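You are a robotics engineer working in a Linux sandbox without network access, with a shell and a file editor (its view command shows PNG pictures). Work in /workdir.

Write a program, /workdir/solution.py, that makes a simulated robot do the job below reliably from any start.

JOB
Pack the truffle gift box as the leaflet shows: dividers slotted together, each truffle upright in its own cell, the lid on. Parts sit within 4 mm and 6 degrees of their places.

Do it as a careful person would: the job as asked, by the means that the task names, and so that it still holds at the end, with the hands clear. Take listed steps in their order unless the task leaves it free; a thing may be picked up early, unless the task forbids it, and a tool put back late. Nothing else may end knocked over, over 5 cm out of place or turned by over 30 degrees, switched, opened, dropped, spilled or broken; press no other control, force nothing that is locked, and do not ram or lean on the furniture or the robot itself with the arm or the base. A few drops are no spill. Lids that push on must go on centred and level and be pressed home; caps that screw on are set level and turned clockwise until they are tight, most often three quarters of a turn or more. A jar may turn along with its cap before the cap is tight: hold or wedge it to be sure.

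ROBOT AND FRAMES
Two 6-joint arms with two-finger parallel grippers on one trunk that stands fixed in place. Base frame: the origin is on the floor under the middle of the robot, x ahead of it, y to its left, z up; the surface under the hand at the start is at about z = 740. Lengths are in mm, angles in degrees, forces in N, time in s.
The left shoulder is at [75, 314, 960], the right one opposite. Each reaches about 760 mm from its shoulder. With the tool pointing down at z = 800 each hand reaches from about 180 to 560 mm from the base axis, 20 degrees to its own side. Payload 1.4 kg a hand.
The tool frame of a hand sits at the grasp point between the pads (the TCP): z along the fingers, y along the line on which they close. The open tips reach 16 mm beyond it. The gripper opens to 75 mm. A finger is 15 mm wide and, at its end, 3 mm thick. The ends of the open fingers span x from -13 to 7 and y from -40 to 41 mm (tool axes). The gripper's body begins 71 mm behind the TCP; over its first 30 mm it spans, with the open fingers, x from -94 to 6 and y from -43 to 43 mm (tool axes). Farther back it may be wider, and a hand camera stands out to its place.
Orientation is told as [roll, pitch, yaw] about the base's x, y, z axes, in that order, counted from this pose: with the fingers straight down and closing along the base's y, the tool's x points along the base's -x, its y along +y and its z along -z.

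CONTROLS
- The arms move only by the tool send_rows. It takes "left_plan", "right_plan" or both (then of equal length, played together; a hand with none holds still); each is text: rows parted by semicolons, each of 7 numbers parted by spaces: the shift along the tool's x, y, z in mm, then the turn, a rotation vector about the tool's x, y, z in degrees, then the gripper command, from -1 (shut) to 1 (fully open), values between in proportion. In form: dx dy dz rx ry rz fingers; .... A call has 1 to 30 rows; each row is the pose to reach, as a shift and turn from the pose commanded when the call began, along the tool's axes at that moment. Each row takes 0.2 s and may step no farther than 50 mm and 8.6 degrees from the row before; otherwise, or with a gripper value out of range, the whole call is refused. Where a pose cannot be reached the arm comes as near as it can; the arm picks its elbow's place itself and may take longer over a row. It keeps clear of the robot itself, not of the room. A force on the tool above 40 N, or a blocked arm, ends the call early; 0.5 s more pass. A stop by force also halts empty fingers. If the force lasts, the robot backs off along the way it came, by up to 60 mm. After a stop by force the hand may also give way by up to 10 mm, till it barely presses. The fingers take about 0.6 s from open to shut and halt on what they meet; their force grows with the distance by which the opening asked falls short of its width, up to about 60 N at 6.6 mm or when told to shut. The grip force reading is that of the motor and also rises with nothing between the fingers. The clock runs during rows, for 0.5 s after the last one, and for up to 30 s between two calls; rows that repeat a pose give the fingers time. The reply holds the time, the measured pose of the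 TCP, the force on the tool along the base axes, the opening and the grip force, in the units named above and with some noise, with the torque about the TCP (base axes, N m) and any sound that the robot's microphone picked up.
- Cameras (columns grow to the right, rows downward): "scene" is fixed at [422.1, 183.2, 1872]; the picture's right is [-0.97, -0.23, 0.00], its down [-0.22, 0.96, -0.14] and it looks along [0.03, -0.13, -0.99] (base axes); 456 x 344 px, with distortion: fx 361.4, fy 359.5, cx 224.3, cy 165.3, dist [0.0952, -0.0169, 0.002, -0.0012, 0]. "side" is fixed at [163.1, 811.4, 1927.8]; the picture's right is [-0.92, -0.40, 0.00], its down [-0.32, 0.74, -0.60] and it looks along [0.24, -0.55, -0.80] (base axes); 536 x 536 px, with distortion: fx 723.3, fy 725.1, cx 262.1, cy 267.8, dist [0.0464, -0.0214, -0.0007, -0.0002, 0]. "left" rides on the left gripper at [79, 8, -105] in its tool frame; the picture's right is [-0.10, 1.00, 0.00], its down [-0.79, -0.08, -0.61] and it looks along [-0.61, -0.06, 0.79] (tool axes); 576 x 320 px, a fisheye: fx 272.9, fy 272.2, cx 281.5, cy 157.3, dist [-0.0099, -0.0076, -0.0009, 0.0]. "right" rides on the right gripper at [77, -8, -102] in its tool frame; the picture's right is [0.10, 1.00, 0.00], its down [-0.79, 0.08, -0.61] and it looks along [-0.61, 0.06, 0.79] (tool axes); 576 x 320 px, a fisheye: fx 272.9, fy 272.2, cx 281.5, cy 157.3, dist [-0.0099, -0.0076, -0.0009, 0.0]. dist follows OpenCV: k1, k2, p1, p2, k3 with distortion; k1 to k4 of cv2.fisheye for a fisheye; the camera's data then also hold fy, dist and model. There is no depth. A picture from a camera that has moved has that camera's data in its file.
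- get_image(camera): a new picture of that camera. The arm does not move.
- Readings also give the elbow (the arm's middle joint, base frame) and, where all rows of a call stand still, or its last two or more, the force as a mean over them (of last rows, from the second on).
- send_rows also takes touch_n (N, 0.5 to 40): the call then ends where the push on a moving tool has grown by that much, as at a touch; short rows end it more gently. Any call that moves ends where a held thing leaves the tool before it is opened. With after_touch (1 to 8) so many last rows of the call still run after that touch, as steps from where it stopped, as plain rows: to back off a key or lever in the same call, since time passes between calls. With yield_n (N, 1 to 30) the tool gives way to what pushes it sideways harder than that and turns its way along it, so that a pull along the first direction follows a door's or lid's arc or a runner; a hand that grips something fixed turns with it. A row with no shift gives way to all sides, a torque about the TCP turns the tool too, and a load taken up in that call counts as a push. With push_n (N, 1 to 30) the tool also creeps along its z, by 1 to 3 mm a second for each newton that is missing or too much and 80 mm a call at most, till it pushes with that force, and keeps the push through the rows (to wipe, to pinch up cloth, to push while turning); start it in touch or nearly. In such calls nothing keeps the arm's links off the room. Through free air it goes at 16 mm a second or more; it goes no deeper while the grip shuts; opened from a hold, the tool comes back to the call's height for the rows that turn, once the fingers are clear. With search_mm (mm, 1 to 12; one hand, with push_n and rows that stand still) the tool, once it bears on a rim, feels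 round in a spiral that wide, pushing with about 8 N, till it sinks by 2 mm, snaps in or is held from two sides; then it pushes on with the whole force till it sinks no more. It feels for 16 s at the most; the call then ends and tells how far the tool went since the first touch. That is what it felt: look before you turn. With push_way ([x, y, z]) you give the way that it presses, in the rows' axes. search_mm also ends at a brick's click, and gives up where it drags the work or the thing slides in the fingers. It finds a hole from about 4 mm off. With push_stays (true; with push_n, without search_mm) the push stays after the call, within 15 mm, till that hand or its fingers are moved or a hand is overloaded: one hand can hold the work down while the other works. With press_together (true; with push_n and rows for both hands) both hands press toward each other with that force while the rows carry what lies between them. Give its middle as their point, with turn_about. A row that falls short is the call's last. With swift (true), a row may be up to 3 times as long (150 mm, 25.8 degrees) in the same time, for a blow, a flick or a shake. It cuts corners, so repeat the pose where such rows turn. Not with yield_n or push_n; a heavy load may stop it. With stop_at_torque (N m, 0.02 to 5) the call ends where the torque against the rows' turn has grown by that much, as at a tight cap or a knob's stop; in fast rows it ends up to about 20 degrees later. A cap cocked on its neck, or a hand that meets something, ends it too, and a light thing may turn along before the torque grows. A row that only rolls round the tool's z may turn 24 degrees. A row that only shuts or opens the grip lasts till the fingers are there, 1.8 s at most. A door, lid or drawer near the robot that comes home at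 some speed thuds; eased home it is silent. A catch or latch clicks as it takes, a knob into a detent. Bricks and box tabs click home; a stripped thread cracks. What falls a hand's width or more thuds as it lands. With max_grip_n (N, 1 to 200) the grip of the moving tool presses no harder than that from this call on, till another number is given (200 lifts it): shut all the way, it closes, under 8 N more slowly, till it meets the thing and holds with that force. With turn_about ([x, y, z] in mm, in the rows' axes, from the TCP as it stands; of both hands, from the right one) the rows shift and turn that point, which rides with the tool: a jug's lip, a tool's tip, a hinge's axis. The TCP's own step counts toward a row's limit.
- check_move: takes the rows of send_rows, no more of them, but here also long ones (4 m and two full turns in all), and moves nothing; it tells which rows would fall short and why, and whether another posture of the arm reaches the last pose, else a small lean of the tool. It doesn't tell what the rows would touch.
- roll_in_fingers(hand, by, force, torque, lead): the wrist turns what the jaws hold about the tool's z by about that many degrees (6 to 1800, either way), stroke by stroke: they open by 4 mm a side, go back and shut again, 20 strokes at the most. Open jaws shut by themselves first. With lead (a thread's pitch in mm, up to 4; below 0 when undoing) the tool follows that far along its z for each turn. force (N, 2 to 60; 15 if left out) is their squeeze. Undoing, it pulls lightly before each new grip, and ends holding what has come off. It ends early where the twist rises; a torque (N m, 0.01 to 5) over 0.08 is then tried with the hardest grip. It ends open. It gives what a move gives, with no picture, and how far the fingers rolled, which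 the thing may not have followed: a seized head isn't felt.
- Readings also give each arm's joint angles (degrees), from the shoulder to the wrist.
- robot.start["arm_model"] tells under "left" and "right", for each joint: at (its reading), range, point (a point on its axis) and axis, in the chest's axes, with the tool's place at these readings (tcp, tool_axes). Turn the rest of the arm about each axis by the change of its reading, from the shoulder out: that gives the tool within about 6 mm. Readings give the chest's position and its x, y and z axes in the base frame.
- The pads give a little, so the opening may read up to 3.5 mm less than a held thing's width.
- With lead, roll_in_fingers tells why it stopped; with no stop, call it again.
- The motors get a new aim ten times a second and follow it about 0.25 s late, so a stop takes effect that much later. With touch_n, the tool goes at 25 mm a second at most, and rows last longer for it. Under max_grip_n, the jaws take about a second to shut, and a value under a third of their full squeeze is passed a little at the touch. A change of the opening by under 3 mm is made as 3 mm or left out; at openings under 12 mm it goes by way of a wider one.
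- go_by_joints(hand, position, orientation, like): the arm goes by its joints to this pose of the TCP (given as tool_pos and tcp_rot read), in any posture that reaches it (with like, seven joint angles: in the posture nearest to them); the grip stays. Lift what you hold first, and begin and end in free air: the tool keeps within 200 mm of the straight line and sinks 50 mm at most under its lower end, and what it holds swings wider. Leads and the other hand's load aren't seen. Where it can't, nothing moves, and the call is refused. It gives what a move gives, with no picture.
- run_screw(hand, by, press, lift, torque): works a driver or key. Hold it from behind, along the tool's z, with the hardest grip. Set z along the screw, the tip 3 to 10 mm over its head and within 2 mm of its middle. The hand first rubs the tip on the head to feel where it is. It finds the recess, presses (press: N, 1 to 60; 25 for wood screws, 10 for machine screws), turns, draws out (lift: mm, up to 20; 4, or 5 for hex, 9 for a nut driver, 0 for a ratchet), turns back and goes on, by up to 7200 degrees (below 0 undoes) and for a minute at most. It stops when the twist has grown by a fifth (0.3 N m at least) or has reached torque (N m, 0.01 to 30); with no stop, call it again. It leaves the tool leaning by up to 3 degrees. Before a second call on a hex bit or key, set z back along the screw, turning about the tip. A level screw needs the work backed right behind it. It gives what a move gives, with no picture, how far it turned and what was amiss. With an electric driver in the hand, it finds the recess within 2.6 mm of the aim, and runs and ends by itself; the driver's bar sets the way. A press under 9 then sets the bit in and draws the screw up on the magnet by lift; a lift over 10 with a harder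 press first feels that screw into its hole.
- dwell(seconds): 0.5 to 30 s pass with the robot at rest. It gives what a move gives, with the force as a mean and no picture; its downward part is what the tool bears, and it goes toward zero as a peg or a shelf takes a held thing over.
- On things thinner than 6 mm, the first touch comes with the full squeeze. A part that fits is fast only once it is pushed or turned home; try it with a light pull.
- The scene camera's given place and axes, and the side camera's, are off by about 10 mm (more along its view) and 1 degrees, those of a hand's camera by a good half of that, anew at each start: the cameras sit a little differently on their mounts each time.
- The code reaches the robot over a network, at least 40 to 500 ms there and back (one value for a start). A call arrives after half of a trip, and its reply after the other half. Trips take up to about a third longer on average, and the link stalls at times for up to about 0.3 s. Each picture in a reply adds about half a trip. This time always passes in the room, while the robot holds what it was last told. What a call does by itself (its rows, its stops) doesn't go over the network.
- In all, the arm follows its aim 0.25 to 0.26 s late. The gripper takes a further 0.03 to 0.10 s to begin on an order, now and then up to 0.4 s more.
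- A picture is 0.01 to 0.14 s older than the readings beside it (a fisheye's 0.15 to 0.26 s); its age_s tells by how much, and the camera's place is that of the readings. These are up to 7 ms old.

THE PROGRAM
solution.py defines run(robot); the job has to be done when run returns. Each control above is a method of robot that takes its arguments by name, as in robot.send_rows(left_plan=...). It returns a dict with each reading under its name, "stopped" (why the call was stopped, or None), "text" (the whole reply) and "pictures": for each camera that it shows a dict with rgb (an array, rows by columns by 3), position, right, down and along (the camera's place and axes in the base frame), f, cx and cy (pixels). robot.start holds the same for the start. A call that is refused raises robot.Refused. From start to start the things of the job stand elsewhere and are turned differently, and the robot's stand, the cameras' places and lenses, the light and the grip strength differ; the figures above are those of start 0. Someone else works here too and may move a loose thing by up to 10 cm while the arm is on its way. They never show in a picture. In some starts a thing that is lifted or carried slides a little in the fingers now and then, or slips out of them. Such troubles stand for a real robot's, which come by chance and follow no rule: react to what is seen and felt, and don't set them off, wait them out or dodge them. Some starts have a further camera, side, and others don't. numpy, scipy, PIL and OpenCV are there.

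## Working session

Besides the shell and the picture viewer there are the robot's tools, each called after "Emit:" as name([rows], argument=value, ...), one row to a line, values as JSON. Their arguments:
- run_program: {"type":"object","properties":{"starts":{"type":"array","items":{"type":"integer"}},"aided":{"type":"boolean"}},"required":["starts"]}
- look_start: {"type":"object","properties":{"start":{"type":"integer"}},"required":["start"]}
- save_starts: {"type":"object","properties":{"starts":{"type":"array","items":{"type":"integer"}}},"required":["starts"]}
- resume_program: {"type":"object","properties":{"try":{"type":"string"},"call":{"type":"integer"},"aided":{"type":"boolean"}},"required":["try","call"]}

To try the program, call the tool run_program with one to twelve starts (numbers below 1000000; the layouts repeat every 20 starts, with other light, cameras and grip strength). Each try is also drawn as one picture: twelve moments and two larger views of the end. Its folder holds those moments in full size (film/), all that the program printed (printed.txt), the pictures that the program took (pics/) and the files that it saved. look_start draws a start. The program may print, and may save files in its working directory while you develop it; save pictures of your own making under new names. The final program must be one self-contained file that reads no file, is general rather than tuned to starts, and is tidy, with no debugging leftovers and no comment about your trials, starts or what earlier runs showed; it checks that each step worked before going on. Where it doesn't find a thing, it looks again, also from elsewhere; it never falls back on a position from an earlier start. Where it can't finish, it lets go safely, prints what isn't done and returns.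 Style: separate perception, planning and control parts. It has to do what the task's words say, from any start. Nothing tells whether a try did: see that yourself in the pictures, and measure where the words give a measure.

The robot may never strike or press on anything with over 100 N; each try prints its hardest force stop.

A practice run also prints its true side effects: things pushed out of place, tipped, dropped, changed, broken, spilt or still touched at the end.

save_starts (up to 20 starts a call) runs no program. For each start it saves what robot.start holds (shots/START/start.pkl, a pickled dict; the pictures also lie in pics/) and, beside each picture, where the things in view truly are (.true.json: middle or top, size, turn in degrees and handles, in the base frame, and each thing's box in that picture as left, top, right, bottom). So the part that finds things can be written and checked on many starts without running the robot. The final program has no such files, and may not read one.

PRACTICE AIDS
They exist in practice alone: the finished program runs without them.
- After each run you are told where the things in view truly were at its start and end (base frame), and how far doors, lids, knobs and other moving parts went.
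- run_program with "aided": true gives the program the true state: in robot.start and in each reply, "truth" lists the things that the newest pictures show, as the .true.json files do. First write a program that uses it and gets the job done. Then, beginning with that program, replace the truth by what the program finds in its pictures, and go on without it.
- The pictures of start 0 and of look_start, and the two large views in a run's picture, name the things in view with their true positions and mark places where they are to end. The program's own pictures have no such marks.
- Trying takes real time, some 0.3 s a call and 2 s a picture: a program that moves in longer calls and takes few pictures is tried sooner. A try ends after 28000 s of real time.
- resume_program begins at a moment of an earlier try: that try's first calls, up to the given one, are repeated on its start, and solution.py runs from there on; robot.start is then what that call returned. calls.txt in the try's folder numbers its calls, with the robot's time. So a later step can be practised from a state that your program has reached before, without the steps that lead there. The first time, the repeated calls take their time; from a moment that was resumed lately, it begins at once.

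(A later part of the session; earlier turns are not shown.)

```bash
cd /workdir; cat src/70_skills.py
```

```text
def wake(arm):
    """Parks the arm and finds how its camera sits."""
    with suppress(Trouble):
        arm.swing_to(parking_pose(arm.side))
    for yaw in (0, -25, 25):
        arm.move(parking_pose(arm.side) @ turn(z=yaw * arm.side))
        shots = []
        for opening in (20, 45, Arm.OPEN):
            arm.fingers(opening)
            shots.append((arm.eye.picture(), arm.opening))
        if arm.eye.fit_mount(shots):
            break


def find(arm, site):
    """Looks for the box or the lid where it is thought to be and where it last was, from one side after the other."""
    arm.attend(site)
    guesses = [site.pose] + [T for T in [site.last_seen] if T is not None and apart(T, site.pose) > 40]
    for ahead, aside, height, yaw in ((-80, 0, 110, 0), (-110, 50, 160, -20), (-110, -50, 160, 20)):
        for site.pose in (T for T in guesses if T[1, 3] * arm.side > -170):
            arm.move(viewpoint(arm, site, ahead, aside, height, yaw, 20), opening=Arm.OPEN)
            if arm.eye.look(site, (UNKNOWN, FAR), least=0.55):
                return
    raise Trouble("can't find the " + site.name)


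def fetch_box(arm, box):
    """Draws the box to the work place by an end wall."""
    end = inverse(box.pose) @ facing(box.pose, 90 * arm.side)
    depth, opening = (9, 14) if box.things else (12, 30)
    grip = end @ wall_grip(arm, box.pose @ end, depth)
    for height in (45, 18):
        arm.move(shift(z=height) @ box.pose @ grip, opening=opening)
        arm.see(box)
    arm.move(box.pose @ grip, step=15, touching=True)
    arm.fingers(2.5, rest=4)
    box.pose = flat_pose(*WORK_PLACE, TABLE_Z, 90 * arm.side) @ inverse(end)
    arm.move(shift(z=1) @ box.pose @ grip, step=15, touching=True)
    arm.fingers(min(opening, 20))
    arm.move(shift(z=50) @ arm.pose)


def calibrate(arm, box):
    """Learns the arm's errors by looking at the box from three sides."""
    sightings = []
    arm.attend(box)
    for ahead, aside, height, yaw in ((-60, 0, 110, 0), (-20, 55, 90, -35), (-20, -55, 90, 35)):
        arm.move(viewpoint(arm, box, ahead, aside, height, yaw), opening=Arm.OPEN)
        arm.see(box, *((NEAR, UNKNOWN) if sightings else (UNKNOWN, FAR)))
        sightings.append((arm.read_pose, inverse(arm.pose) @ box.pose))
        if not arm.eye.learn(box, sightings):
            arm.set_errors(np.zeros(3), np.zeros(3))
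            raise Trouble("the looks at the box don't agree")


def survey(arm, tray, box, lid):
    """Finds the dividers and the truffles on the tray and next to it."""
    tray.things, views = [], []
    arm.attend(tray)
    stances = ROUND_TRAY + SURVEY_SHIFTS[tray.surveys % len(SURVEY_SHIFTS)]
    tray.surveys += 1
    for stance in stances:
        arm.move(viewpoint(arm, tray, *stance), opening=Arm.OPEN)
        view = arm.eye.look(tray, [(*spread, 1.5, 0.4) for spread in ((4, 1) if views else (18, 2.5), (35, 6))])
        views += [view] if view else []
    if not views:
        raise Trouble("can't find the " + tray.name)
    survey_tray(tray, views, box, lid)
    arm.eye.grey = views[0].grey
    note("survey", tell(tray))


def aim_at(arm, site, thing, grip, heights, opening):
    """Comes down over a thing, looking at each height; grip is the tool's pose in the thing's frame."""
    arm.attend(site)
    for height in heights:
        for _ in range(3):
            arm.move(shift(z=height) @ site.pose @ thing.place @ grip, opening=opening)
            if site.fit(thing, [arm.see(site, NEAR)], (4, 3, 1)) < 0.45:
                raise Trouble("lost sight of the " + thing.kind)
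            if apart(arm.pose, site.pose @ thing.place @ grip) < 3 + height / 8:
                break


def pull_tray(arm, tray, wanted):
    """Draws the tray near by a divider, till the hand can take all of them upright."""
    def reach_with(card, way, spare):
        return arm.reaches(shift(-way, 0, 60) @ tray.pose @ card.place @ card_pinch(card.shape), spare)

    cards = sorted((thing for thing in tray.things if isinstance(thing.shape, Divider)), key=tray.distance)
    for card in cards:
        card.place = facing_on(tray, card.place, -90 * arm.side)
    if reach_with(wanted, 0, 8):
        return
    way = next((way for way in range(0, 200, 10) if reach_with(cards[-1], way, 22)), None)
    if way is None:
        raise Trouble("can't reach the " + wanted.kind)
    start = tray.pose @ cards[0].place
    hook = inverse(start) @ least_lean(arm, lambda roll: card_grip(start, depth=11, roll=roll * arm.side))
    aim_at(arm, tray, cards[0], hook, (70, 25), 18)
    start = tray.pose @ cards[0].place
    tray.home = tray.pose if tray.home is None else tray.home
    arm.move(start @ hook, step=15)
    # The wrist bends under the pull and would lift the card, so the path sinks.
    end = card_grip(shift(-way - 35, -8 * arm.side) @ start, depth=20)
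    arm.move(shift(-30, 0, -8) @ start @ hook, end, step=10, touching=True)
    slack = shift(6) @ card_grip(flat_pose(*arm.pose[:2, 3], start[2, 3], heading(start)), depth=18)
    arm.move(slack, step=10, touching=True)
    tray.pose = shift(*(arm.pose[:2, 3] - start[:2, 3]) + (3, 0)) @ tray.pose
    arm.rise(45)
    arm.see(tray, (8, 3, 2, 0.5))
    note("pulled", tray.pose[:3, 3], heading(tray.pose), truth("long"))


def return_tray(arm, tray):
    """Pushes the tray back to where it stood, with a fingertip on each side of its near edge's middle."""
    arm.attend(tray)
    for _ in range(4):
        arm.move(viewpoint(arm, tray, -125, 0, 130), opening=Arm.OPEN)
        arm.see(tray, (10, 4, 1.5, 0.4))
        note("pushed", tray.pose[:3, 3], heading(tray.pose), tray.home[:3, 3], heading(tray.home))
        if apart(tray.pose, tray.home) < 30:
            return
        edge = (-TRAY_SIZE[0], 0, 2)
        start, end = facing(tray.pose, 0) @ tips_at(edge), facing(tray.home, 0) @ tips_at(edge, pitch=10)
        arm.move(shift(-14, 0, 70) @ start, shift(-14, 0, 20) @ start)
        arm.move(shift(-14) @ start, shift(15) @ start, shift(25) @ end, step=10, touching=True)
        tray.pose = shift(*(arm.pose[:2, 3] - start[:2, 3])) @ tray.pose
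        arm.move(shift(-20) @ arm.pose, shift(-20, 0, 70) @ arm.pose)
    raise Trouble("the %s doesn't slide back" % tray.name)


def see_box(arm, box, **options):
    """The two arms' errors differ, so this allows more than the box is fetched to."""
    view = arm.see(box, **options)
    if not at_work_place(box, 70, 22):
        raise Trouble("the box has moved")
    return view


def offset(arm, box, place, **options):
    """Looks how far the load is from a place in the box, along that place's axes."""
    miss = untwist(inverse(place) @ arm.eye.hand_in(see_box(arm, box, **options)) @ arm.load.held)
    note("offset", miss, truth("box"), truth(arm.load.kind, box.pose @ place))
    return miss


def check_grip(arm):
    """A thick load has gone if the fingers have shut."""
    if arm.opening < 16:
        kind, arm.load = arm.load.kind, None
        raise Trouble("the %s isn't in the fingers" % kind)


def check_load(arm, view):
    """Finds whether the load is still in the fingers, and how it lies there now."""
    load = arm.load
    if isinstance(load.shape, Divider):
        held = arm.eye.card_in_hand(view, load.shape, load.held)
        if held is None:
            arm.load = None
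            raise Trouble("the %s isn't in the fingers" % load.kind)
    else:
        check_grip(arm)
        held = arm.eye.in_hand(view, TRUFFLE, load.held, (2, 0.3, 2, 0.01, 0.01, 0.01)) if load.shape is TRUFFLE else None
    load.held = load.held if held is None else held


def put_back(arm):
    """Sets the load down where it was taken from."""
    site = arm.load.source
    arm.attend(site)
    down = arm.carrying_to(site.pose @ arm.load.place)
    arm.move(at_height(arm.pose, TABLE_Z + 110), at_height(down, TABLE_Z + 110), touching=True)
    arm.move(down, step=10, touching=True)
    arm.let_go(arm.opening + 8)
    arm.rise(60, step=15)


def take_card(arm, site, card):
    grip = card_pinch(card.shape)
    aim_at(arm, site, card, grip, (45, 14), 14)
    arm.settle(site.pose @ card.place @ grip, within=1.2)
    error = untwist(inverse(site.pose @ card.place) @ arm.pose @ inverse(grip))
    card.held = inverse(twist(error * IN_PLANE) @ grip)
    arm.grip(site, card, 30)
    arm.rise(12, step=4, rest=0, touching=True)
    arm.rise(60)


def carry_over(arm, box, place):
    """Brings the load to a place over the box, also if the box has been shifted; returns the view from there."""
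    arm.attend(box)
    for _ in range(3):
        arm.move(arm.carrying_to(box.pose @ place))
        view = see_box(arm, box)
        if apart(arm.pose, arm.carrying_to(box.pose @ place)) < 8:
            return view
    raise Trouble("the looks at the box don't agree")


def level_card(arm, box, rest, press):
    """Stands the card on something flat, so that it turns level in a light grip."""
    card = arm.load
    check_load(arm, carry_over(arm, box, at_height(rest, CLEAR)))
    arm.move(arm.carrying_to(box.pose @ at_height(rest, WINDOW + 12)), arm.carrying_to(box.pose @ shift(z=-press) @ rest),
             step=10, touching=True, max_grip_n=5)
    believed = arm.eye.hand_in(see_box(arm, box, keep=False)) @ card.held
    slip = untwist(inverse(believed) @ flat_pose(*believed[:2, 3], rest[2, 3], heading(believed)))
    note("level", slip, truth(card.kind, box.pose @ rest))
    if slip[2] < -8:
        raise Trouble("the %s doesn't get down into the box" % card.kind)
    card.held = card.held @ twist(slip * IN_PLANE)
    arm.fingers(0, rest=2, max_grip_n=60)
    arm.move(arm.carrying_to(box.pose @ at_height(rest, WINDOW + 2)), step=10)
    see_box(arm, box)


def skew(card, miss):
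    """How far the card's worse end is off its line."""
    return abs(miss[1]) + card.shape.half * abs(np.radians(miss[5]))


def line_up_card(arm, box, hover):
    """Turns the card straight between the walls, which centre it lengthwise, and brings it over its slots.

    Each correction ends on the way down, so that the joints' friction acts as it will in the slots.
    Returns False if the card has come to rest on something.
    """
    card, goal = arm.load, arm.carrying_to(box.pose @ hover)
    arm.move(shift(z=2) @ goal, step=7, rest=0, touching=True)
    for _ in range(5):
        arm.move(shift(z=6) @ goal, goal, step=7, touching=True)
        miss = offset(arm, box, hover)
        if miss[2] > 2 and arm.force[2] > 6:
            return False
        card.held = card.held @ shift(np.clip(miss[0], -1, 1) - miss[0])
        if skew(card, miss) < 1.0 and miss[2] < 2:
            break
        goal = arm.steered_to(arm.carrying_to(box.pose @ hover))
    return True


def regrip_card(arm, box, place, height):
    """Takes a new hold of a card that stands in its slots, this far above its place. It may drop meanwhile."""
    grip = card_pinch(arm.load.shape)
    arm.move(shift(z=1) @ arm.pose, touching=True)
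    arm.fingers(12)
    arm.settle(box.pose @ shift(z=height / 3) @ place @ grip, within=1.5, tries=2)
    arm.fingers(0, rest=7, max_grip_n=30)
    arm.load.held = inverse(grip)


def slot_card(arm, box, place):
    """Lowers the card and tells whether it is home. It is pushed only lightly, since it wedges in the box if it tilts.

    If it has slid in the fingers, these may be what keeps it from going home.
    """
    card = arm.load
    arm.sink(HOVER - BOX_WALL + 9)
    miss = offset(arm, box, place, keep=False)
    if 2 < miss[2] < 8:
        arm.rise(-miss[2] - 2, step=3, touching=True)
        miss = offset(arm, box, place, keep=False)
    if skew(card, miss) > 3.5:
        return False
    if 3 <= miss[2] < CARD_HEIGHT - 3.5 and np.linalg.norm((card_pinch(card.shape) @ card.held)[:3, 3]) > 5:
        regrip_card(arm, box, place, miss[2])
    return miss[2] < 3


def set_card(arm, box, place):
    card = arm.load
    for press, aside in ((10, 0), (6, 0), (6, -1), (6, 1), (6, -2), (6, 2)):
        level_card(arm, box, card_rest(card.shape, place), press)
        hover = at_height(place, HOVER) @ shift(y=aside)
        if line_up_card(arm, box, hover) and slot_card(arm, box, place):
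            break
        arm.move(*(arm.carrying_to(box.pose @ at_height(hover, z)) for z in (WINDOW, CLEAR)), step=8, touching=True)
    else:
        raise Trouble("the %s doesn't go home" % card.kind)
    arm.let_go(16)
    box.things.append(Thing(card.kind, SEATED[card.kind], place))
    arm.rise(50)


def take_truffle(arm, tray, truffle, cell):
    grip = truffle_grip(cell)
    truffle.place = inverse(tray.pose) @ facing_arm(arm, tray.pose @ truffle.place)
    aim_at(arm, tray, truffle, grip, (30,), AROUND)
    for _ in range(3):
        arm.move(tray.pose @ truffle.place @ grip, step=10)
        view = arm.see(tray, NEAR)
        if tray.fit(truffle, [view]) < 0.45:
            raise Trouble("lost sight of the " + truffle.kind)
        miss = difference(inverse(truffle.place) @ arm.eye.hand_in(view), grip)
        note("reach", miss)
        if np.all(np.abs(miss[:3]) < (2.0, 2.5, 1.3)):
            break
    else:
        if np.any(np.abs(miss[:3]) > 4):
            raise Trouble("can't get at the " + truffle.kind)
    truffle.held = centred(inverse(arm.eye.hand_in(view)) @ truffle.place, Truffle.CENTRE)
    arm.grip(tray, truffle, 4)
    arm.rise(60, step=15, rest=0, touching=True)
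    check_grip(arm)


def steer(arm, box, tool, within, tries):
    """Works the tool to a pose in the box's frame, by sight."""
    for _ in range(tries):
        miss = difference(arm.eye.hand_in(see_box(arm, box)), tool)
        note("steer", miss)
        if np.hypot(*miss[:2]) < within and -2.5 < miss[2] < 1.3:
            break
        if arm.force[2] > 6:
            raise Trouble("the %s hand doesn't get into the cell" % arm.hand)
        arm.move(arm.steered_to(box.pose @ tool), step=5, touching=True)


def enter_cell(arm, box, tool):
    """Lowers the tool to a pose in the box's frame, with a stop above the dividers."""
    arm.settle(box.pose @ shift(z=12) @ tool, within=1.5, tries=2)
    steer(arm, box, shift(z=12) @ tool, 2.0, 2)
    arm.move(arm.steered_to(box.pose @ tool), step=6, touching=True)
    steer(arm, box, tool, 1.1, 3)


def set_truffle(arm, box, place):
    """Stands the truffle in its cell. The fingers narrow on their way out, so that they can't take the dividers along."""
    truffle = arm.load
    check_load(arm, carry_over(arm, box, shift(z=48) @ place))
    enter_cell(arm, box, place @ shift(*RELEASE) @ inverse(truffle.held))
    check_grip(arm)
    arm.let_go(IN_CELL)
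    truffle.place = place
    box.things.append(truffle)
    arm.rise(13, step=5, touching=True)
    arm.fingers(IN_CELL - 5, rest=2)
    arm.rise(32, step=16)
    view = see_box(arm, box)
    if box.fit(truffle, [view], (3, 3, 1)) < 0.55 or not flavour(box, [view], truffle):
        check_cell(box, look_into(arm, box), place)
    if truffle not in box.things:
        raise Trouble("the %s isn't in its cell" % truffle.kind)
    note("placed", untwist(inverse(place) @ truffle.place)[:2], 1.2, truth("box"), truth(truffle.kind, box.pose @ place))


def centre_truffle(arm, box, truffle, cell):
    tool, opening = centring_pinch(arm, box, truffle, cell)
    arm.attend(box)
    arm.move(at_height(arm.goal, max(arm.goal[2, 3], TABLE_Z + 80)), box.pose @ shift(z=40) @ tool, opening=IN_CELL)
    see_box(arm, box)
    enter_cell(arm, box, tool)
    with suppress(Trouble):   # the fingers may ride over its top, which is told as a loss
        arm.fingers(opening, rest=5, max_grip_n=3)
    arm.fingers(opening + 7)
    arm.rise(40, step=10)
    box.fit(truffle, [see_box(arm, box)], (3, 3, 1))
    note("centred", truffle.place[:2, 3] - cell[:2, 3], truth(truffle.kind, box.pose @ cell))


def look_into(arm, box, viewpoints=INTO_CELLS):
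    views = []
    arm.attend(box)
    for stance in viewpoints:
        arm.move(viewpoint(arm, box, *stance), opening=Arm.OPEN)
        views.append(see_box(arm, box))
    return views


def take_stray(arm, site, truffle, grip):
    """Takes a truffle from wherever it lies. The hand goes by the truffle alone, since the site may be out of view."""
    spot = Site(truffle.kind, truffle.shape)
    spot.pose = site.pose @ truffle.place
    covers = [(shape, inverse(spot.pose) @ T) for shape, T in obstacles([site], spot.pose)]
    arm.attend(site)
    arm.attend(spot)
    arm.move(at_height(arm.goal, max(arm.goal[2, 3], TABLE_Z + 110)), shift(z=75) @ spot.pose @ grip, opening=AROUND - 4)
    for height, spread in ((45, 8), (22, 4), (0, 3)):
        arm.settle(shift(z=height) @ spot.pose @ grip, within=1.5, tries=2)
        arm.see(spot, (spread, 0.001, 1.5, 0.001), covers=covers)
    arm.settle(spot.pose @ grip, within=1.2, tries=2)
    note("stray", spot.pose[:3, 3], truth("truffle", spot.pose))
    arm.grip(site, truffle, 4)
    arm.rise(60, step=15, rest=0, touching=True)


def take_out(arm, box, truffle, cell):
    """Takes a truffle from a cell, where there is room for the fingers only once it is in the middle."""
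    if apart(truffle.place, cell) > 2:
        centre_truffle(arm, box, truffle, cell)
    tool = cell @ truffle_grip(cell)
    arm.attend(box)
    arm.move(at_height(arm.goal, max(arm.goal[2, 3], TABLE_Z + 80)), box.pose @ shift(z=45) @ tool, opening=IN_CELL)
    see_box(arm, box)
    enter_cell(arm, box, shift(z=RELEASE[2]) @ tool)
    arm.sink(6)
    note("out", difference(arm.eye.hand_in(see_box(arm, box, keep=False)), tool), arm.force, truth("truffle", box.pose @ cell))
    arm.grip(box, truffle, 4)
    arm.rise(15, step=4, rest=0, touching=True)
    arm.rise(45, step=15, rest=0, touching=True)


def rescue(arm, site, truffle, tray, sites):
    """Stands a stray truffle on a free spot of the tray, as nearly upright as one grip allows."""
    parts = obstacles(sites, site.pose @ truffle.place)
    cell = next((place for _, place in TRUFFLES if site.shape is BOX and in_cell(truffle, place)), None)
    if cell is None:
        grip, last_grip = righting_grips(arm, site.pose @ truffle.place, truffle.shape.axis, parts)
    else:
        cell = facing_on(site, cell, -45 * arm.side)
        last_grip = truffle_grip(cell)
    spot = free_spot(arm, tray, last_grip, parts)
    if cell is None:
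        take_stray(arm, site, truffle, grip)
    else:
        take_out(arm, site, truffle, cell)
    truffle.kind, truffle.source, truffle.place, truffle.held = "stray truffle", tray, shift(z=1) @ spot, inverse(last_grip)
    check_grip(arm)
    put_back(arm)
    note("rescued", truth("truffle", tray.pose @ spot))


def take_lid(arm, site):
    site.pose = facing(site.pose, 90)
    grip = inverse(site.pose) @ least_lean(arm, lambda pitch: knob_grip(site.pose, pitch))
    arm.move(shift(z=35) @ site.pose @ grip, opening=48)
    arm.see(site)
    arm.move(shift(z=20) @ site.pose @ grip)
    arm.settle(site.pose @ grip, within=1.5)
    hand = arm.eye.hand_in(arm.see(site, NEAR, keep=False))
    note("knob", difference(hand, grip))
    lid = Thing("lid", LID, np.eye(4))
    lid.held = centred(inverse(hand), (0, 0, KNOB_FOOT))
    arm.grip(site, lid, 45)
    arm.move(shift(z=22) @ arm.goal, shift(-130, 0, 100) @ arm.goal, step=15)
    check_grip(arm)


def watch_box(arm, box):
    arm.park()
    arm.attend(box)
    arm.move(watching_pose(arm, box), opening=Arm.OPEN)


def match_arms(arm, watcher, box):
    """Corrects the arm so that it reckons the box to be where the watching arm does."""
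    arm.attend(box)
    arm.move(at_height(arm.goal, max(arm.goal[2, 3], TABLE_Z + 105)), lidding_pose(box), opening=Arm.OPEN)
    hand = arm.eye.hand_in(see_box(arm, box))
    see_box(watcher, box)
    note("match", difference(box.pose @ hand, arm.pose))
    arm.correct(difference(box.pose @ hand, arm.pose))


def see_lid(watcher, box, guess, spread=(2, 2, 2, 1, 1, 1)):
    """The lid's pose in the box's frame."""
    view = watcher.see(box, (2, 0.7, 0.3, 0.1), covers=[(LID, guess)], least=0.3)
    hand = watcher.eye.hand_in(view)
    seen = watcher.eye.in_hand(view, LID, inverse(hand) @ guess, spread, (14, 14, 5, 2, 2, 2))
    if seen is None:
        raise Trouble("lost sight of the lid")
    note("lid", untwist(hand @ seen), truth("box"), truth("lid"))
    return hand @ seen


def is_seated(lid, seat):
    miss = untwist(inverse(seat) @ lid)
    return np.hypot(*miss[:2]) < 3.5 and miss[2] < 2.8 and np.hypot(*miss[3:5]) < 1.3 and abs(miss[5]) < 2.5


def is_closed(watcher, box):
    with suppress(Trouble):
        return is_seated(see_lid(watcher, box, lid_seat(box)), lid_seat(box))
    return False


def set_lid(arm, watcher, box):
    """Puts the lid on and presses it home, guided by the other hand's camera."""
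    def moved(lid, goal, spread=(2, 2, 2, 1, 1, 1), touching=False):
        before = arm.pose
        if touching:
            arm.move(goal, step=3, touching=True)
        else:
            arm.settle(goal, within=0.5)
        check_grip(arm)
        return see_lid(watcher, box, inverse(box.pose) @ arm.pose @ inverse(before) @ box.pose @ lid, spread)

    seat = lid_seat(box)
    arm.attend(box)
    arm.move(*(arm.carrying_to(box.pose @ shift(z=z) @ seat) for z in (75, 25)), step=25)
    check_grip(arm)
    lid = see_lid(watcher, box, shift(z=25) @ seat, (5, 5, 5, 3, 3, 3))
    for aside in ((0, 0), (0, 1), (-1, 0), (1, -1), (0, -1), (1, 0)):
        above = seat @ shift(*aside, LID_SKIRT + 4) @ shift(*LID_LEAD)
        for _ in range(4):
            lid = moved(lid, box.pose @ above @ inverse(box.pose @ lid) @ arm.pose)
            miss = untwist(inverse(above) @ lid)
            if np.abs(miss[:2]).max() + 1.5 * abs(miss[5]) < 0.8:
                break
        lid = moved(lid, shift(z=-LID_SKIRT - 8 - miss[2]) @ arm.goal, (2, 2, 3, 2, 2, 1), touching=True)
        if is_seated(lid, seat):
            break
        lid = moved(lid, shift(z=LID_SKIRT + 10) @ arm.goal, (2, 2, 3, 2, 2, 1), touching=True)
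    else:
        raise Trouble("the lid doesn't go on")
    arm.rise(-10, step=3, touching=True)
    arm.rise(11, touching=True)
    arm.let_go(48)
    arm.rise(70, step=15)
    if not is_closed(watcher, box):
        raise Trouble("the lid didn't stay on")
```

```bash
cd /workdir; cat src/60_arm.py; cat src/80_job.py
```

```text
# ======================================================================
# Control
# ======================================================================

class Trouble(Exception):
    """A step that could not be done."""


class Arm:
    """One arm. Callers give true poses; the readings differ from them by errors that the eye finds."""

    OPEN = 74.8

    def __init__(self, robot, hand):
        self.robot, self.hand = robot, hand
        self.side = 1 if hand == "left" else -1
        self.chain = Kinematics(self.side)
        self.set_errors(np.zeros(3), np.zeros(3))
        self._take(robot.start)
        self.aim = self.read_pose
        self.asked_opening = self.OPEN
        self.eye = Eye(robot, self)
        self.load = self.site = None

    def _take(self, reply):
        turned = Rotation.from_euler("xyz", reply[self.hand + "_tcp_rot"], degrees=True).as_matrix()
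        self.read_pose = pose(reply[self.hand + "_tool_pos"], turned @ FINGERS_DOWN)
        self.opening = reply[self.hand + "_gripper_width"]
        self.force = np.array(reply[self.hand + "_ft_force"])
        self.reply = reply

    def _call(self, control, **arguments):
        try:
            self._take(control(**arguments))
        except self.robot.Refused as refusal:
            raise Trouble("the %s arm refused: %s" % (self.hand, refusal))

    def set_errors(self, wrist, drift):
        self.offsets = np.concatenate([np.zeros(3), wrist])
        self.drift, self.lean = np.array(drift, float), np.eye(3)
        self.corrections = {}

    def attend(self, site):
        """The errors differ with the posture, so each site keeps its own corrections."""
        self.corrections[self.site] = self.drift, self.lean
        self.site = site
        self.drift, self.lean = self.corrections.get(site, (self.drift, self.lean))

    def correct(self, change):
        self.drift = self.drift + change[:3]
        self.lean = rot(change[3:]) @ self.lean

    def true_pose(self, read):
        T = self.chain.forward(self.chain.solve(read)[0] + self.offsets)
        return pose(T[:3, 3] + self.drift, self.lean @ T[:3, :3])

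    def joints_for(self, T):
        q, spare = self.chain.solve(pose(T[:3, 3] - self.drift, self.lean.T @ T[:3, :3]))
        return q - self.offsets, spare

    def reaches(self, T, spare=12.0):
        """Whether the pose leaves the elbow bent, both as it is read and as it truly is."""
        q, left = self.joints_for(T)
        return min(left, self.chain.solve(T)[1]) >= spare and bool(np.all((q > self.chain.LOW) & (q < self.chain.HIGH)))

    @property
    def pose(self):
        return self.true_pose(self.read_pose)

    @property
    def goal(self):
        """Where the tool would be if nothing touched it."""
        return self.true_pose(self.aim)

    def swing_to(self, goal):
        """A long move through free air, by the joints."""
        read = self.chain.forward(self.joints_for(goal)[0])
        angles = Rotation.from_matrix(read[:3, :3] @ FINGERS_DOWN).as_euler("xyz", degrees=True)
        self._call(self.robot.go_by_joints, hand=self.hand, position=read[:3, 3].tolist(), orientation=angles.tolist())
        self.aim = read if np.linalg.norm(difference(read, self.read_pose)) < 10 else self.read_pose

    def _path(self, goals, step):
        """Poses as read, row by row: the tool goes straight while the wrist turns evenly.

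        A nearly straight elbow has to bend fast for a small step, which makes the arm sway; there the rows are shorter.
        """
        here, path, shares = self.goal, [], np.linspace(0, 1, 13)
        for goal in goals:
            start, end = self.joints_for(here)[0], self.joints_for(goal)[0]
            change = difference(goal, here)

            def joints_at(share):
                R = self.true_pose(self.chain.forward(start + share * (end - start)))[:3, :3]
                return self.joints_for(pose(here[:3, 3] + share * change[:3], R))[0]

            turning = max(np.linalg.norm(change[3:]), abs(end[5] + end[0] - start[5] - start[0]))
            plain = max(np.linalg.norm(change[:3]) / step, turning / min(6.0, step / 2.5), 0.5)
            bending = np.abs(np.diff([joints_at(share)[2] for share in shares])) / 10
            rows = np.cumsum([0, *np.maximum(plain * shares[1], bending)])
            ends = np.linspace(0, rows[-1], int(np.ceil(rows[-1])) + 1)[1:]
            path += [self.chain.forward(joints_at(share)) for share in np.interp(ends, rows, shares)]
            here = goal
        return path

    def move(self, *goals, step=35.0, opening=None, rest=2, touching=False, **options):
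        """Goes through the goals; touching tells that the hand may end short of them.

        A move that ends in free air also corrects the estimate of where the motors aim.
        """
        path = self._path(goals, step) or [self.aim]
        path += [path[-1]] * rest
        if opening is not None:
            self.asked_opening = opening
        while path:
            part, path = path[:28], path[28:]
            fingers = np.clip(2 * self.asked_opening / self.OPEN - 1, -1, 1)
            rows = [" ".join("%.3f" % v for v in (*untwist(inverse(self.aim) @ T), fingers)) for T in part]
            self._call(self.robot.send_rows, **{self.hand + "_plan": "; ".join(rows)}, **options)
            self.aim = part[-1]
            miss = difference(self.read_pose, self.aim)
            note("move", self.hand, self.pose[:3, 3], miss, self.force, self.opening, self.reply["stopped"])
            if self.reply["stopped"]:
                self.aim = self.read_pose
                if "left the tool" in self.reply["stopped"]:
                    self.load = None
                raise Trouble("the %s arm was stopped: %s" % (self.hand, self.reply["stopped"]))
        if goals and not touching:
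            if miss[2] > 3 and self.force[2] > 9:
                raise Trouble("the %s hand came down on something" % self.hand)
            short = np.linalg.norm(miss[:3])
            self.aim = displaced(self.aim, miss * (0.5 if short < 6 else 1.0))
            if short > 25:
                raise Trouble("the %s arm doesn't get there" % self.hand)

    def settle(self, goal, within=0.7, tries=4):
        """Goes to the goal and works off what the joints' friction leaves."""
        for _ in range(tries):
            self.move(goal, step=15.0, rest=1)
            miss = difference(self.pose, goal)
            if np.linalg.norm(miss[:3]) < within and np.linalg.norm(miss[3:]) < 0.6 * within:
                break

    def rise(self, by, **options):
        self.move(shift(z=by) @ self.goal, **options)

    def steered_to(self, goal):
        """Where to aim so that the tool gets to the goal, if it trails its aim as it does now."""
        return goal @ inverse(self.pose) @ self.goal

    def sink(self, most):
        """Goes on down in short steps till something bears the tool."""
        free = np.clip(self.force[2], 0.5, 2.5)
        for _ in range(int(most / 3)):
            self.rise(-3, touching=True)
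            if self.force[2] > free + 3:
                break

    def fingers(self, opening, rest=3, **options):
        self.move(opening=opening, rest=rest, **options)

    def grip(self, site, thing, force):
        """Shuts the fingers on a thing of the site."""
        self.fingers(0, rest=7, max_grip_n=force)
        site.things = [other for other in site.things if other is not thing]
        self.load, thing.source = thing, site

    def let_go(self, opening):
        self.fingers(opening)
        self.load = None

    def park(self):
        """Goes up and back to the arm's own side, unless it is there."""
        here, goal = self.goal, parking_pose(self.side)
        if np.linalg.norm(difference(self.pose, goal)) > 20:
            self.move(at_height(here, max(here[2, 3], TABLE_Z + 110)), goal)

    def see(self, site, *spreads, **options):
        """Finds the site. A look that fails or corrects the hand by much is repeated: the arm may have swayed."""
        for _ in range(2):
            before = self.pose
            view = self.eye.look(site, spreads or (NEAR, FAR), **options)
            change = difference(self.pose, before)
            if view and abs(change[2]) < 4.5 and np.linalg.norm(change[3:]) < 1.3:
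                break
        if not view:
            raise Trouble("lost sight of the " + site.name)
        return view

    def carrying_to(self, place):
        """The tool pose that has the load at this place."""
        return place @ inverse(self.load.held)


class Packer:
    """The job, step by step. A step that runs into trouble is begun again after a fresh look round."""

    TRIES = 5

    def __init__(self, robot):
        self.robot = robot
        self.left, self.right = self.arms = [Arm(robot, hand) for hand in ("left", "right")]
        self.box, self.lid = Site("box", BOX), Site("lid", LID)
        self.trays = {arm: Site(arm.hand + " tray", TRAY) for arm in self.arms}
        self.box_at_hand = self.troubled = False
        self.steps = self.plan()

    def plan(self):
        """The steps, as (name, function, its arguments)."""
        return ([("wake the %s arm" % arm.hand, wake, arm) for arm in (self.right, self.left)]
                + [("find the box, the lid and the trays", self.take_overview)]
                + [("calibrate the %s arm" % arm.hand, self.calibrate, arm) for arm in self.arms]
                + [("place a " + kind, self.place_card, kind, place) for kind, place in DIVIDERS]
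                + [("place a %s truffle" % kind, self.place_truffle, kind, place) for kind, place in TRUFFLES]
                + [("push the %s tray back" % arm.hand, self.tidy, arm) for arm in self.arms]
                + [("check the truffles", self.inspect), ("match the arms", self.match), ("put the lid on", self.close_box)])

    def work(self):
        """Goes through the steps, and returns the names of those that aren't done."""
        undone = []
        while self.steps:
            checkpoint(self)
            name, step, *arguments = self.steps[0]
            if not any(self.attempt(name, step, arguments) for _ in range(self.TRIES)):
                if self.carrier or step not in (self.tidy, self.inspect, self.match):
                    break
                undone.append(name)
            self.steps.pop(0)
        return undone + [name for name, *_ in self.steps]

    def attempt(self, name, step, arguments):
        try:
            if self.troubled:
                self.recover()
            step(*arguments)
            self.troubled = False
        except Trouble as trouble:
            print("Trouble (%s): %s" % (name, trouble))
            note("TROUBLE", name, trouble)
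            self.troubled = True
        return not self.troubled

    @property
    def carrier(self):
        """The arm that holds something, if any."""
        return next((arm for arm in self.arms if arm.load), None)

    def use(self, arm):
        """Gives the work space to this arm."""
        for other in self.arms:
            if other is not arm:
                other.park()
        return arm

    def recover(self):
        """Clears the hands, and forgets what may have changed."""
        for arm in self.arms:
            if not arm.load and arm.asked_opening < 14:
                arm.fingers(arm.opening + 4 if arm.opening > 16 else 16)
            arm.park()
            if arm.load:
                check_load(arm, arm.eye.view())
            self.trays[arm].things = []
        self.box_at_hand = False
        self.take_overview()

    def take_overview(self):
        """Finds the sites with the fixed cameras."""
        for arm in self.arms:
            arm.park()
        sites = {"box": self.box, "lid": self.lid, "left": self.trays[self.left], "right": self.trays[self.right]}
        for camera in ("scene", "side", "scene"):
            if sites and camera in self.robot.start["pictures"]:
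                for name, found in overview(View(self.robot.get_image(camera=camera)["pictures"][camera])).items():
                    if found is not None and name in sites:
                        sites.pop(name).take_hint(found)
        for site in sites.values():
            if site.pose is None:
                raise Trouble("can't find the " + site.name)

    def bring_box(self):
        """Makes sure that the box stands at the work place."""
        for _ in range(4):
            if self.box_at_hand:
                return
            arm = self.use(self.right if self.left.load else self.left)
            find(arm, self.box)
            self.box_at_hand = at_work_place(self.box, 32, 14)
            if not self.box_at_hand:
                fetch_box(arm, self.box)
        raise Trouble("the box doesn't come along")

    def calibrate(self, arm):
        self.bring_box()
        calibrate(self.use(arm), self.box)

    def choose(self, kind):
        """The nearest loose part of this kind, and the arm that has it on its tray."""
        def choices():
            return [(arm, thing) for arm, tray in self.trays.items() for thing in tray.things if thing.kind == kind]

        for arm in sorted(self.arms, key=lambda arm: len(self.trays[arm].things)):
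            if not choices():
                survey(self.use(arm), self.trays[arm], self.box, self.lid)
        if not choices():
            raise Trouble("can't find a " + kind)
        return min(choices(), key=lambda choice: self.trays[choice[0]].distance(choice[1]))

    def packed(self, kind, place):
        upright = [thing for thing in self.box.things if thing.kind == kind and thing.shape not in TOPPLED]
        return next((thing for thing in upright if np.linalg.norm((thing.place - place)[:3, 3]) < 12), None)

    def rescue(self, arm, site, truffle):
        tray = self.trays[arm]
        rescue(self.use(arm), site, truffle, tray, [self.box, self.lid, *self.trays.values()])
        survey(arm, tray, self.box, self.lid)

    def gather_strays(self):
        """Takes stock of the box, and brings truffles that have gone astray in or near it to a tray."""
        arm = self.use(self.left)
        for _ in range(4):
            survey_box(self.box, look_into(arm, self.box, ROUND_BOX), self.trays.values())
            packed = [self.packed(kind, place) for kind, place in TRUFFLES]
            strays = [truffle for truffle in self.box.truffles if truffle not in packed]
            note("strays", tell(self.box), len(strays))
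            if not strays:
                return
            if not self.trays[arm].things:
                survey(arm, self.trays[arm], self.box, self.lid)
            self.rescue(arm, self.box, max(strays, key=lambda truffle: truffle.place[2, 3]))

    def ready_truffle(self, kind):
        """Like choose. A truffle that lies, or stands where the hand has no room, is looked at again and then set right."""
        for looks in range(5):
            arm, truffle = self.choose(kind)
            if is_ready(arm, self.trays[arm], truffle, self.box):
                return arm, truffle
            if looks:
                self.rescue(arm, self.trays[arm], truffle)
            else:
                survey(self.use(arm), self.trays[arm], self.box, self.lid)
        raise Trouble("can't stand a %s up" % kind)

    def place_card(self, kind, place):
        """Brings a divider from its tray to its place in the box, unless it is there."""
        self.bring_box()
        if self.troubled and not self.carrier and not self.packed(kind, place):
            find_seated(self.box, look_into(self.use(self.left), self.box), kind, place)
        if not self.packed(kind, place):
            arm, card = (self.carrier, self.carrier.load) if self.carrier else self.choose(kind)
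            if not self.use(arm).load:
                pull_tray(arm, self.trays[arm], card)
                take_card(arm, self.trays[arm], card)
            set_card(arm, self.box, facing_on(self.box, place, -45 * arm.side))

    def place_truffle(self, kind, place):
        """The same for a truffle."""
        if self.carrier and self.carrier.load.kind != kind:
            put_back(self.carrier)
        self.bring_box()
        if self.troubled and not self.carrier and not self.packed(kind, place):
            self.gather_strays()
        if not self.packed(kind, place):
            arm, truffle = (self.carrier, self.carrier.load) if self.carrier else self.ready_truffle(kind)
            place = facing_on(self.box, place, -45 * arm.side)
            if not self.use(arm).load:
                take_truffle(arm, self.trays[arm], truffle, place)
            set_truffle(arm, self.box, place)

    def tidy(self, arm):
        tray = self.trays[arm]
        if tray.home is not None:
            return_tray(self.use(arm), tray)

    def inspect(self):
        """Looks at all truffles once more, and sets right those that are missing or off their places."""
        for _ in range(4):
            for kind, place in TRUFFLES:
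                self.place_truffle(kind, place)
            views = look_into(self.use(self.left), self.box)
            for _, place in TRUFFLES:
                check_cell(self.box, views, place)
            parts = [(self.packed(kind, place), place) for kind, place in TRUFFLES]
            note("inspect", *["%+.1f,%+.1f" % tuple(t.place[:2, 3] - p[:2, 3]) if t else None for t, p in parts])
            if not all(truffle for truffle, _ in parts):
                raise Trouble("a truffle is missing from its cell")
            askew = [(truffle, place) for truffle, place in parts if apart(truffle.place, place) > TOLERANCE]
            if not askew:
                return
            for truffle, cell in askew:
                centre_truffle(self.left, self.box, truffle, cell)
        raise Trouble("a truffle stays off its place")

    def match(self):
        self.bring_box()
        self.right.attend(self.lid)   # so that the lid's site keeps the corrections as they are now
        watch_box(self.left, self.box)
        match_arms(self.right, self.left, self.box)

    def close_box(self):
        arm, watcher = self.right, self.left
        if not arm.load:
            if apart(self.lid.pose, self.box.last_seen) < BOX_SIZE[1]:
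                self.box.pose, self.lid.pose = self.box.last_seen, at_height(self.lid.pose, TABLE_Z + WINDOW)
                watch_box(watcher, self.box)
                if is_closed(watcher, self.box):
                    return
            find(self.use(arm), self.lid)
            take_lid(arm, self.lid)
        self.bring_box()
        watch_box(watcher, self.box)
        see_box(watcher, self.box)
        set_lid(arm, watcher, self.box)

    def withdraw(self):
        for arm in sorted(self.arms, key=lambda arm: arm.load is not None):
            with suppress(Trouble):
                if arm.load:
                    put_back(arm)
            with suppress(Trouble):
                arm.let_go(max(arm.opening + 3, 16) if arm.asked_opening < 14 else arm.asked_opening)
                arm.park()


def run(robot):
    packer = Packer(robot)
    undone = packer.work()
    packer.withdraw()
    for name in undone:
        print("Not done:", name)
```

```bash
cd /workdir; cat dev/n.sh; cat dev/sum.py; ls -d runs/* 2>/dev/null | tail -12; ls | head -30
```

```text
# n.sh run from to : compact notes
awk -v a=$2 -v b=$3 '$1>=a && $1<=b' /workdir/runs/$1/notes.txt | grep -v -e " peak " -e " colour " -e checkpoint | sed -E 's/^ *([0-9]+) +[0-9]+ /\1 /; s/\[ +/[/g; s/ +\]/]/g; s/  +/ /g; s/ None$//; s/([0-9]\.[0-9])[0-9]([] ])/\1\2/g' | cut -c1-${4:-170}
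import sys,re,glob,numpy as np
for r in sorted(sum((glob.glob(f'/workdir/runs/{a}*') for a in sys.argv[1:]),[])):
    L=[l.split() for l in open(r+'/notes.txt')]
    def sup(name):
        v=[float(l[l.index(name)+1]) for l in L if l[2]=='locate' and name in l]
        return '%s %.2f/%.2f'%(name,min(v),np.median(v)) if v else ''
    pl=[np.array(re.search(r'\[(.*?)\]',' '.join(l)).group(1).split(),float) for l in L if l[2]=='placed']
    F=[np.linalg.norm(np.array(re.findall(r'\[(.*?)\]',' '.join(l))[2].split(),float)) for l in L if l[2]=='move']
    fit=[float(l[5 if l[4]=='divider' else 4]) for l in L if l[2]=='fit' and l[3]!='truffle']
    print(r.split('/')[-1],'calls',L[-1][0],'sec',L[-1][1],sup('box'),sup('tray'),sup('lid'),'fitmin',sorted(fit)[:3],'levels',sum(l[2]=='level' for l in L),'lidlooks',sum(l[2]=='lid' for l in L),'Fmax %.0f'%max(F))
    if pl: print('   placed',' '.join('%.1f,%.1f'%tuple(p) for p in pl))
    for l in L:
        if l[2]=='TROUBLE': print('   ',' '.join(l))
runs/039_start3110
runs/040_start1004
runs/041_start1004
runs/042_start1004
runs/043_start1004
runs/043_start1009
runs/043_start3001
runs/043_start3002
runs/043_start3003
runs/043_start3005
runs/043_start3006
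runs/043_start3109
dev
notes.txt
old
pics
runs
shots
solution.py
src
start0
```

```bash
cd /workdir; grep -n TROUBLE runs/043_start3006/notes.txt; sh dev/n.sh 043_start3006 20 50 200 | head -70
```

```text
28:  26   70 TROUBLE calibrate the left arm the left arm was stopped: stopped in row 1 (left hand): the force on the tool passed its limit at 47 N (the readings are from after the stop); the commanded pose is now the measured one
20 move left [595.6 71.2 825.0] [-1.6 0.3 -0.8 -0.1 0.2 0.0] [3.2 -1.4 2.7] 30.10
21 locate left box 0.8 [66.3 -6.5 1.2 2.2 -0.2 -0.3]
22 move left [626.9 128.9 795.0] [-3.7 0.8 -3.8 0.6 1.1 0.1] [8.8 -2.1 -2.5] 30.10
23 locate left box 0.2 [0.2 -4.8 -1.9 -9.3 1.6 -0.5]
24 locate left box 0.6 [29.6 -12.0 0.1 -0.9 -0.1 0.3]
25 move left [658. 142.1 816.1] [13.9 -10.2 36.2 -2.1 -4.4 0.0] [-9.6 0.2 33.9] 29.70
26 move left [668.8 139.5 840.8] [24.7 -12.8 60.9 -3.0 -8.0 0.2] [-4.8 1.5 14.3] 29.7 stopped in row 1 (left hand): the force on the tool passed its limit at 47 N (the readings are from after the stop
26 TROUBLE calibrate the left arm the left arm was stopped: stopped in row 1 (left hand): the force on the tool passed its limit at 47 N (the readings are from after the stop); the commanded pose is n
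27 move left [662.2 140.8 824.4] [-6.7 1.3 -16.4 0.8 2.1 0.0] [-0.1 0.2 1.] 33.90
28 move left [276.2 311.4 871.1] [-3.8 1.4 1.1 0.5 2.5 0.1] [3.5 -0.1 -1.4] 33.90
30 move left [547.2 100.7 845.7] [-3.8 1.8 -4.2 0.6 1.1 0.2] [0.8 -0.3 1.6] 74.80
31 locate left box 0.7 [0.0 9.8 -1.1 -0.6 0.0 -0.8]
32 move left [644.5 153.9 822.9] [-0.8 -0.1 -2. 0.1 0.4 0.0] [-2.1 1. 0.9] 29.70
33 locate left box 0.8 [2.9 -0.2 0.7 3.5 0.2 0.3]
34 move left [644.8 155.9 796.9] [-0.9 -1.1 -0.9 -0.1 0.1 -0.5] [-4.8 0.7 -0.4] 29.70
35 locate left box 0.7 [1.7 0.3 0.2 0.6 0.1 0.0]
36 move left [646.1 156.9 781.2] [0.2 -1.9 1.3 -0.1 -0.2 -0.4] [-2.3 -0.7 1.4] 29.70
37 move left [646.1 157. 780.9] [0.2 -1.8 1.0 -0.0 -0.2 -0.2] [-1.5 -0.7 2.5] 4.80
38 move left [396.1 96.2 781.2] [5.5 0.2 0.3 0.7 -1.2 -0.5] [3.5 -0.1 -0.2] 4.80
39 move left [393.3 95.2 780.0] [2.7 -0.8 -0.8 0.2 -0.9 -0.2] [2.3 -0.2 -0.7] 19.80
40 move left [393.3 95.2 826.8] [0. -0. -3.2 -0.1 -0.3 -0.1] [1.1 -0.2 -1.9] 19.80
41 move left [340.2 61.8 849.4] [1.0 -0.1 -0.5 -0.2 -0.3 0.1] [-2. 1.4 -0.2] 75.00
42 locate left box 0.8 [-1.6 -10.0 -1.3 -4.7 -0.2 1.0]
43 move left [363.1 46. 850.1] [-0.8 -0.7 0.1 -0.3 0.0 -0.3] [-3. 3.4 1.5] 75.00
44 locate left box 0.9 [3.2 -1.4 -0.1 -3.1 0.4 -0.4]
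44 learn left [-3.5 -1.1 0.2 -9.2 12.5 1.5 0.0 -0.0 0.0] 0.89
45 move left [430.1 67.0 830.5] [-0.8 0.2 0.5 0.3 -0.2 0.6] [-3.9 2.6 0.2] 75.00
46 locate left box 0.8 [1.8 0.5 0.0 0.2 0.1 -0.1]
46 learn left [-3.6 -0.7 1.9 -9.9 11.9 1.6 -0.9 -0.9 1.7] 0.92
47 move left [360.9 -15.4 828.1] [-0.8 2.0 -1.7 0.0 0.6 -0.7] [1. -0.6 -1.4] 75.00
48 locate left box 0.8 [-3.0 0.8 -0.1 -2.5 -0.3 0.1]
48 learn left [-3.6 -0.8 2.0 -9.4 12.9 0.8 2.8 -0.7 0.2] 1.90
48 step calibrate the right arm
49 move left [280.0 308.9 869.8] [0.0 -1. -0.2 0.3 -0.4 0.5] [1.7 0.1 0.4] 75.00
50 move right [365.4 -26.6 852.5] [-1.6 1. 2.5 0.4 -0.5 -0.3] [-2.8 -2.3 0.2] 74.80
```

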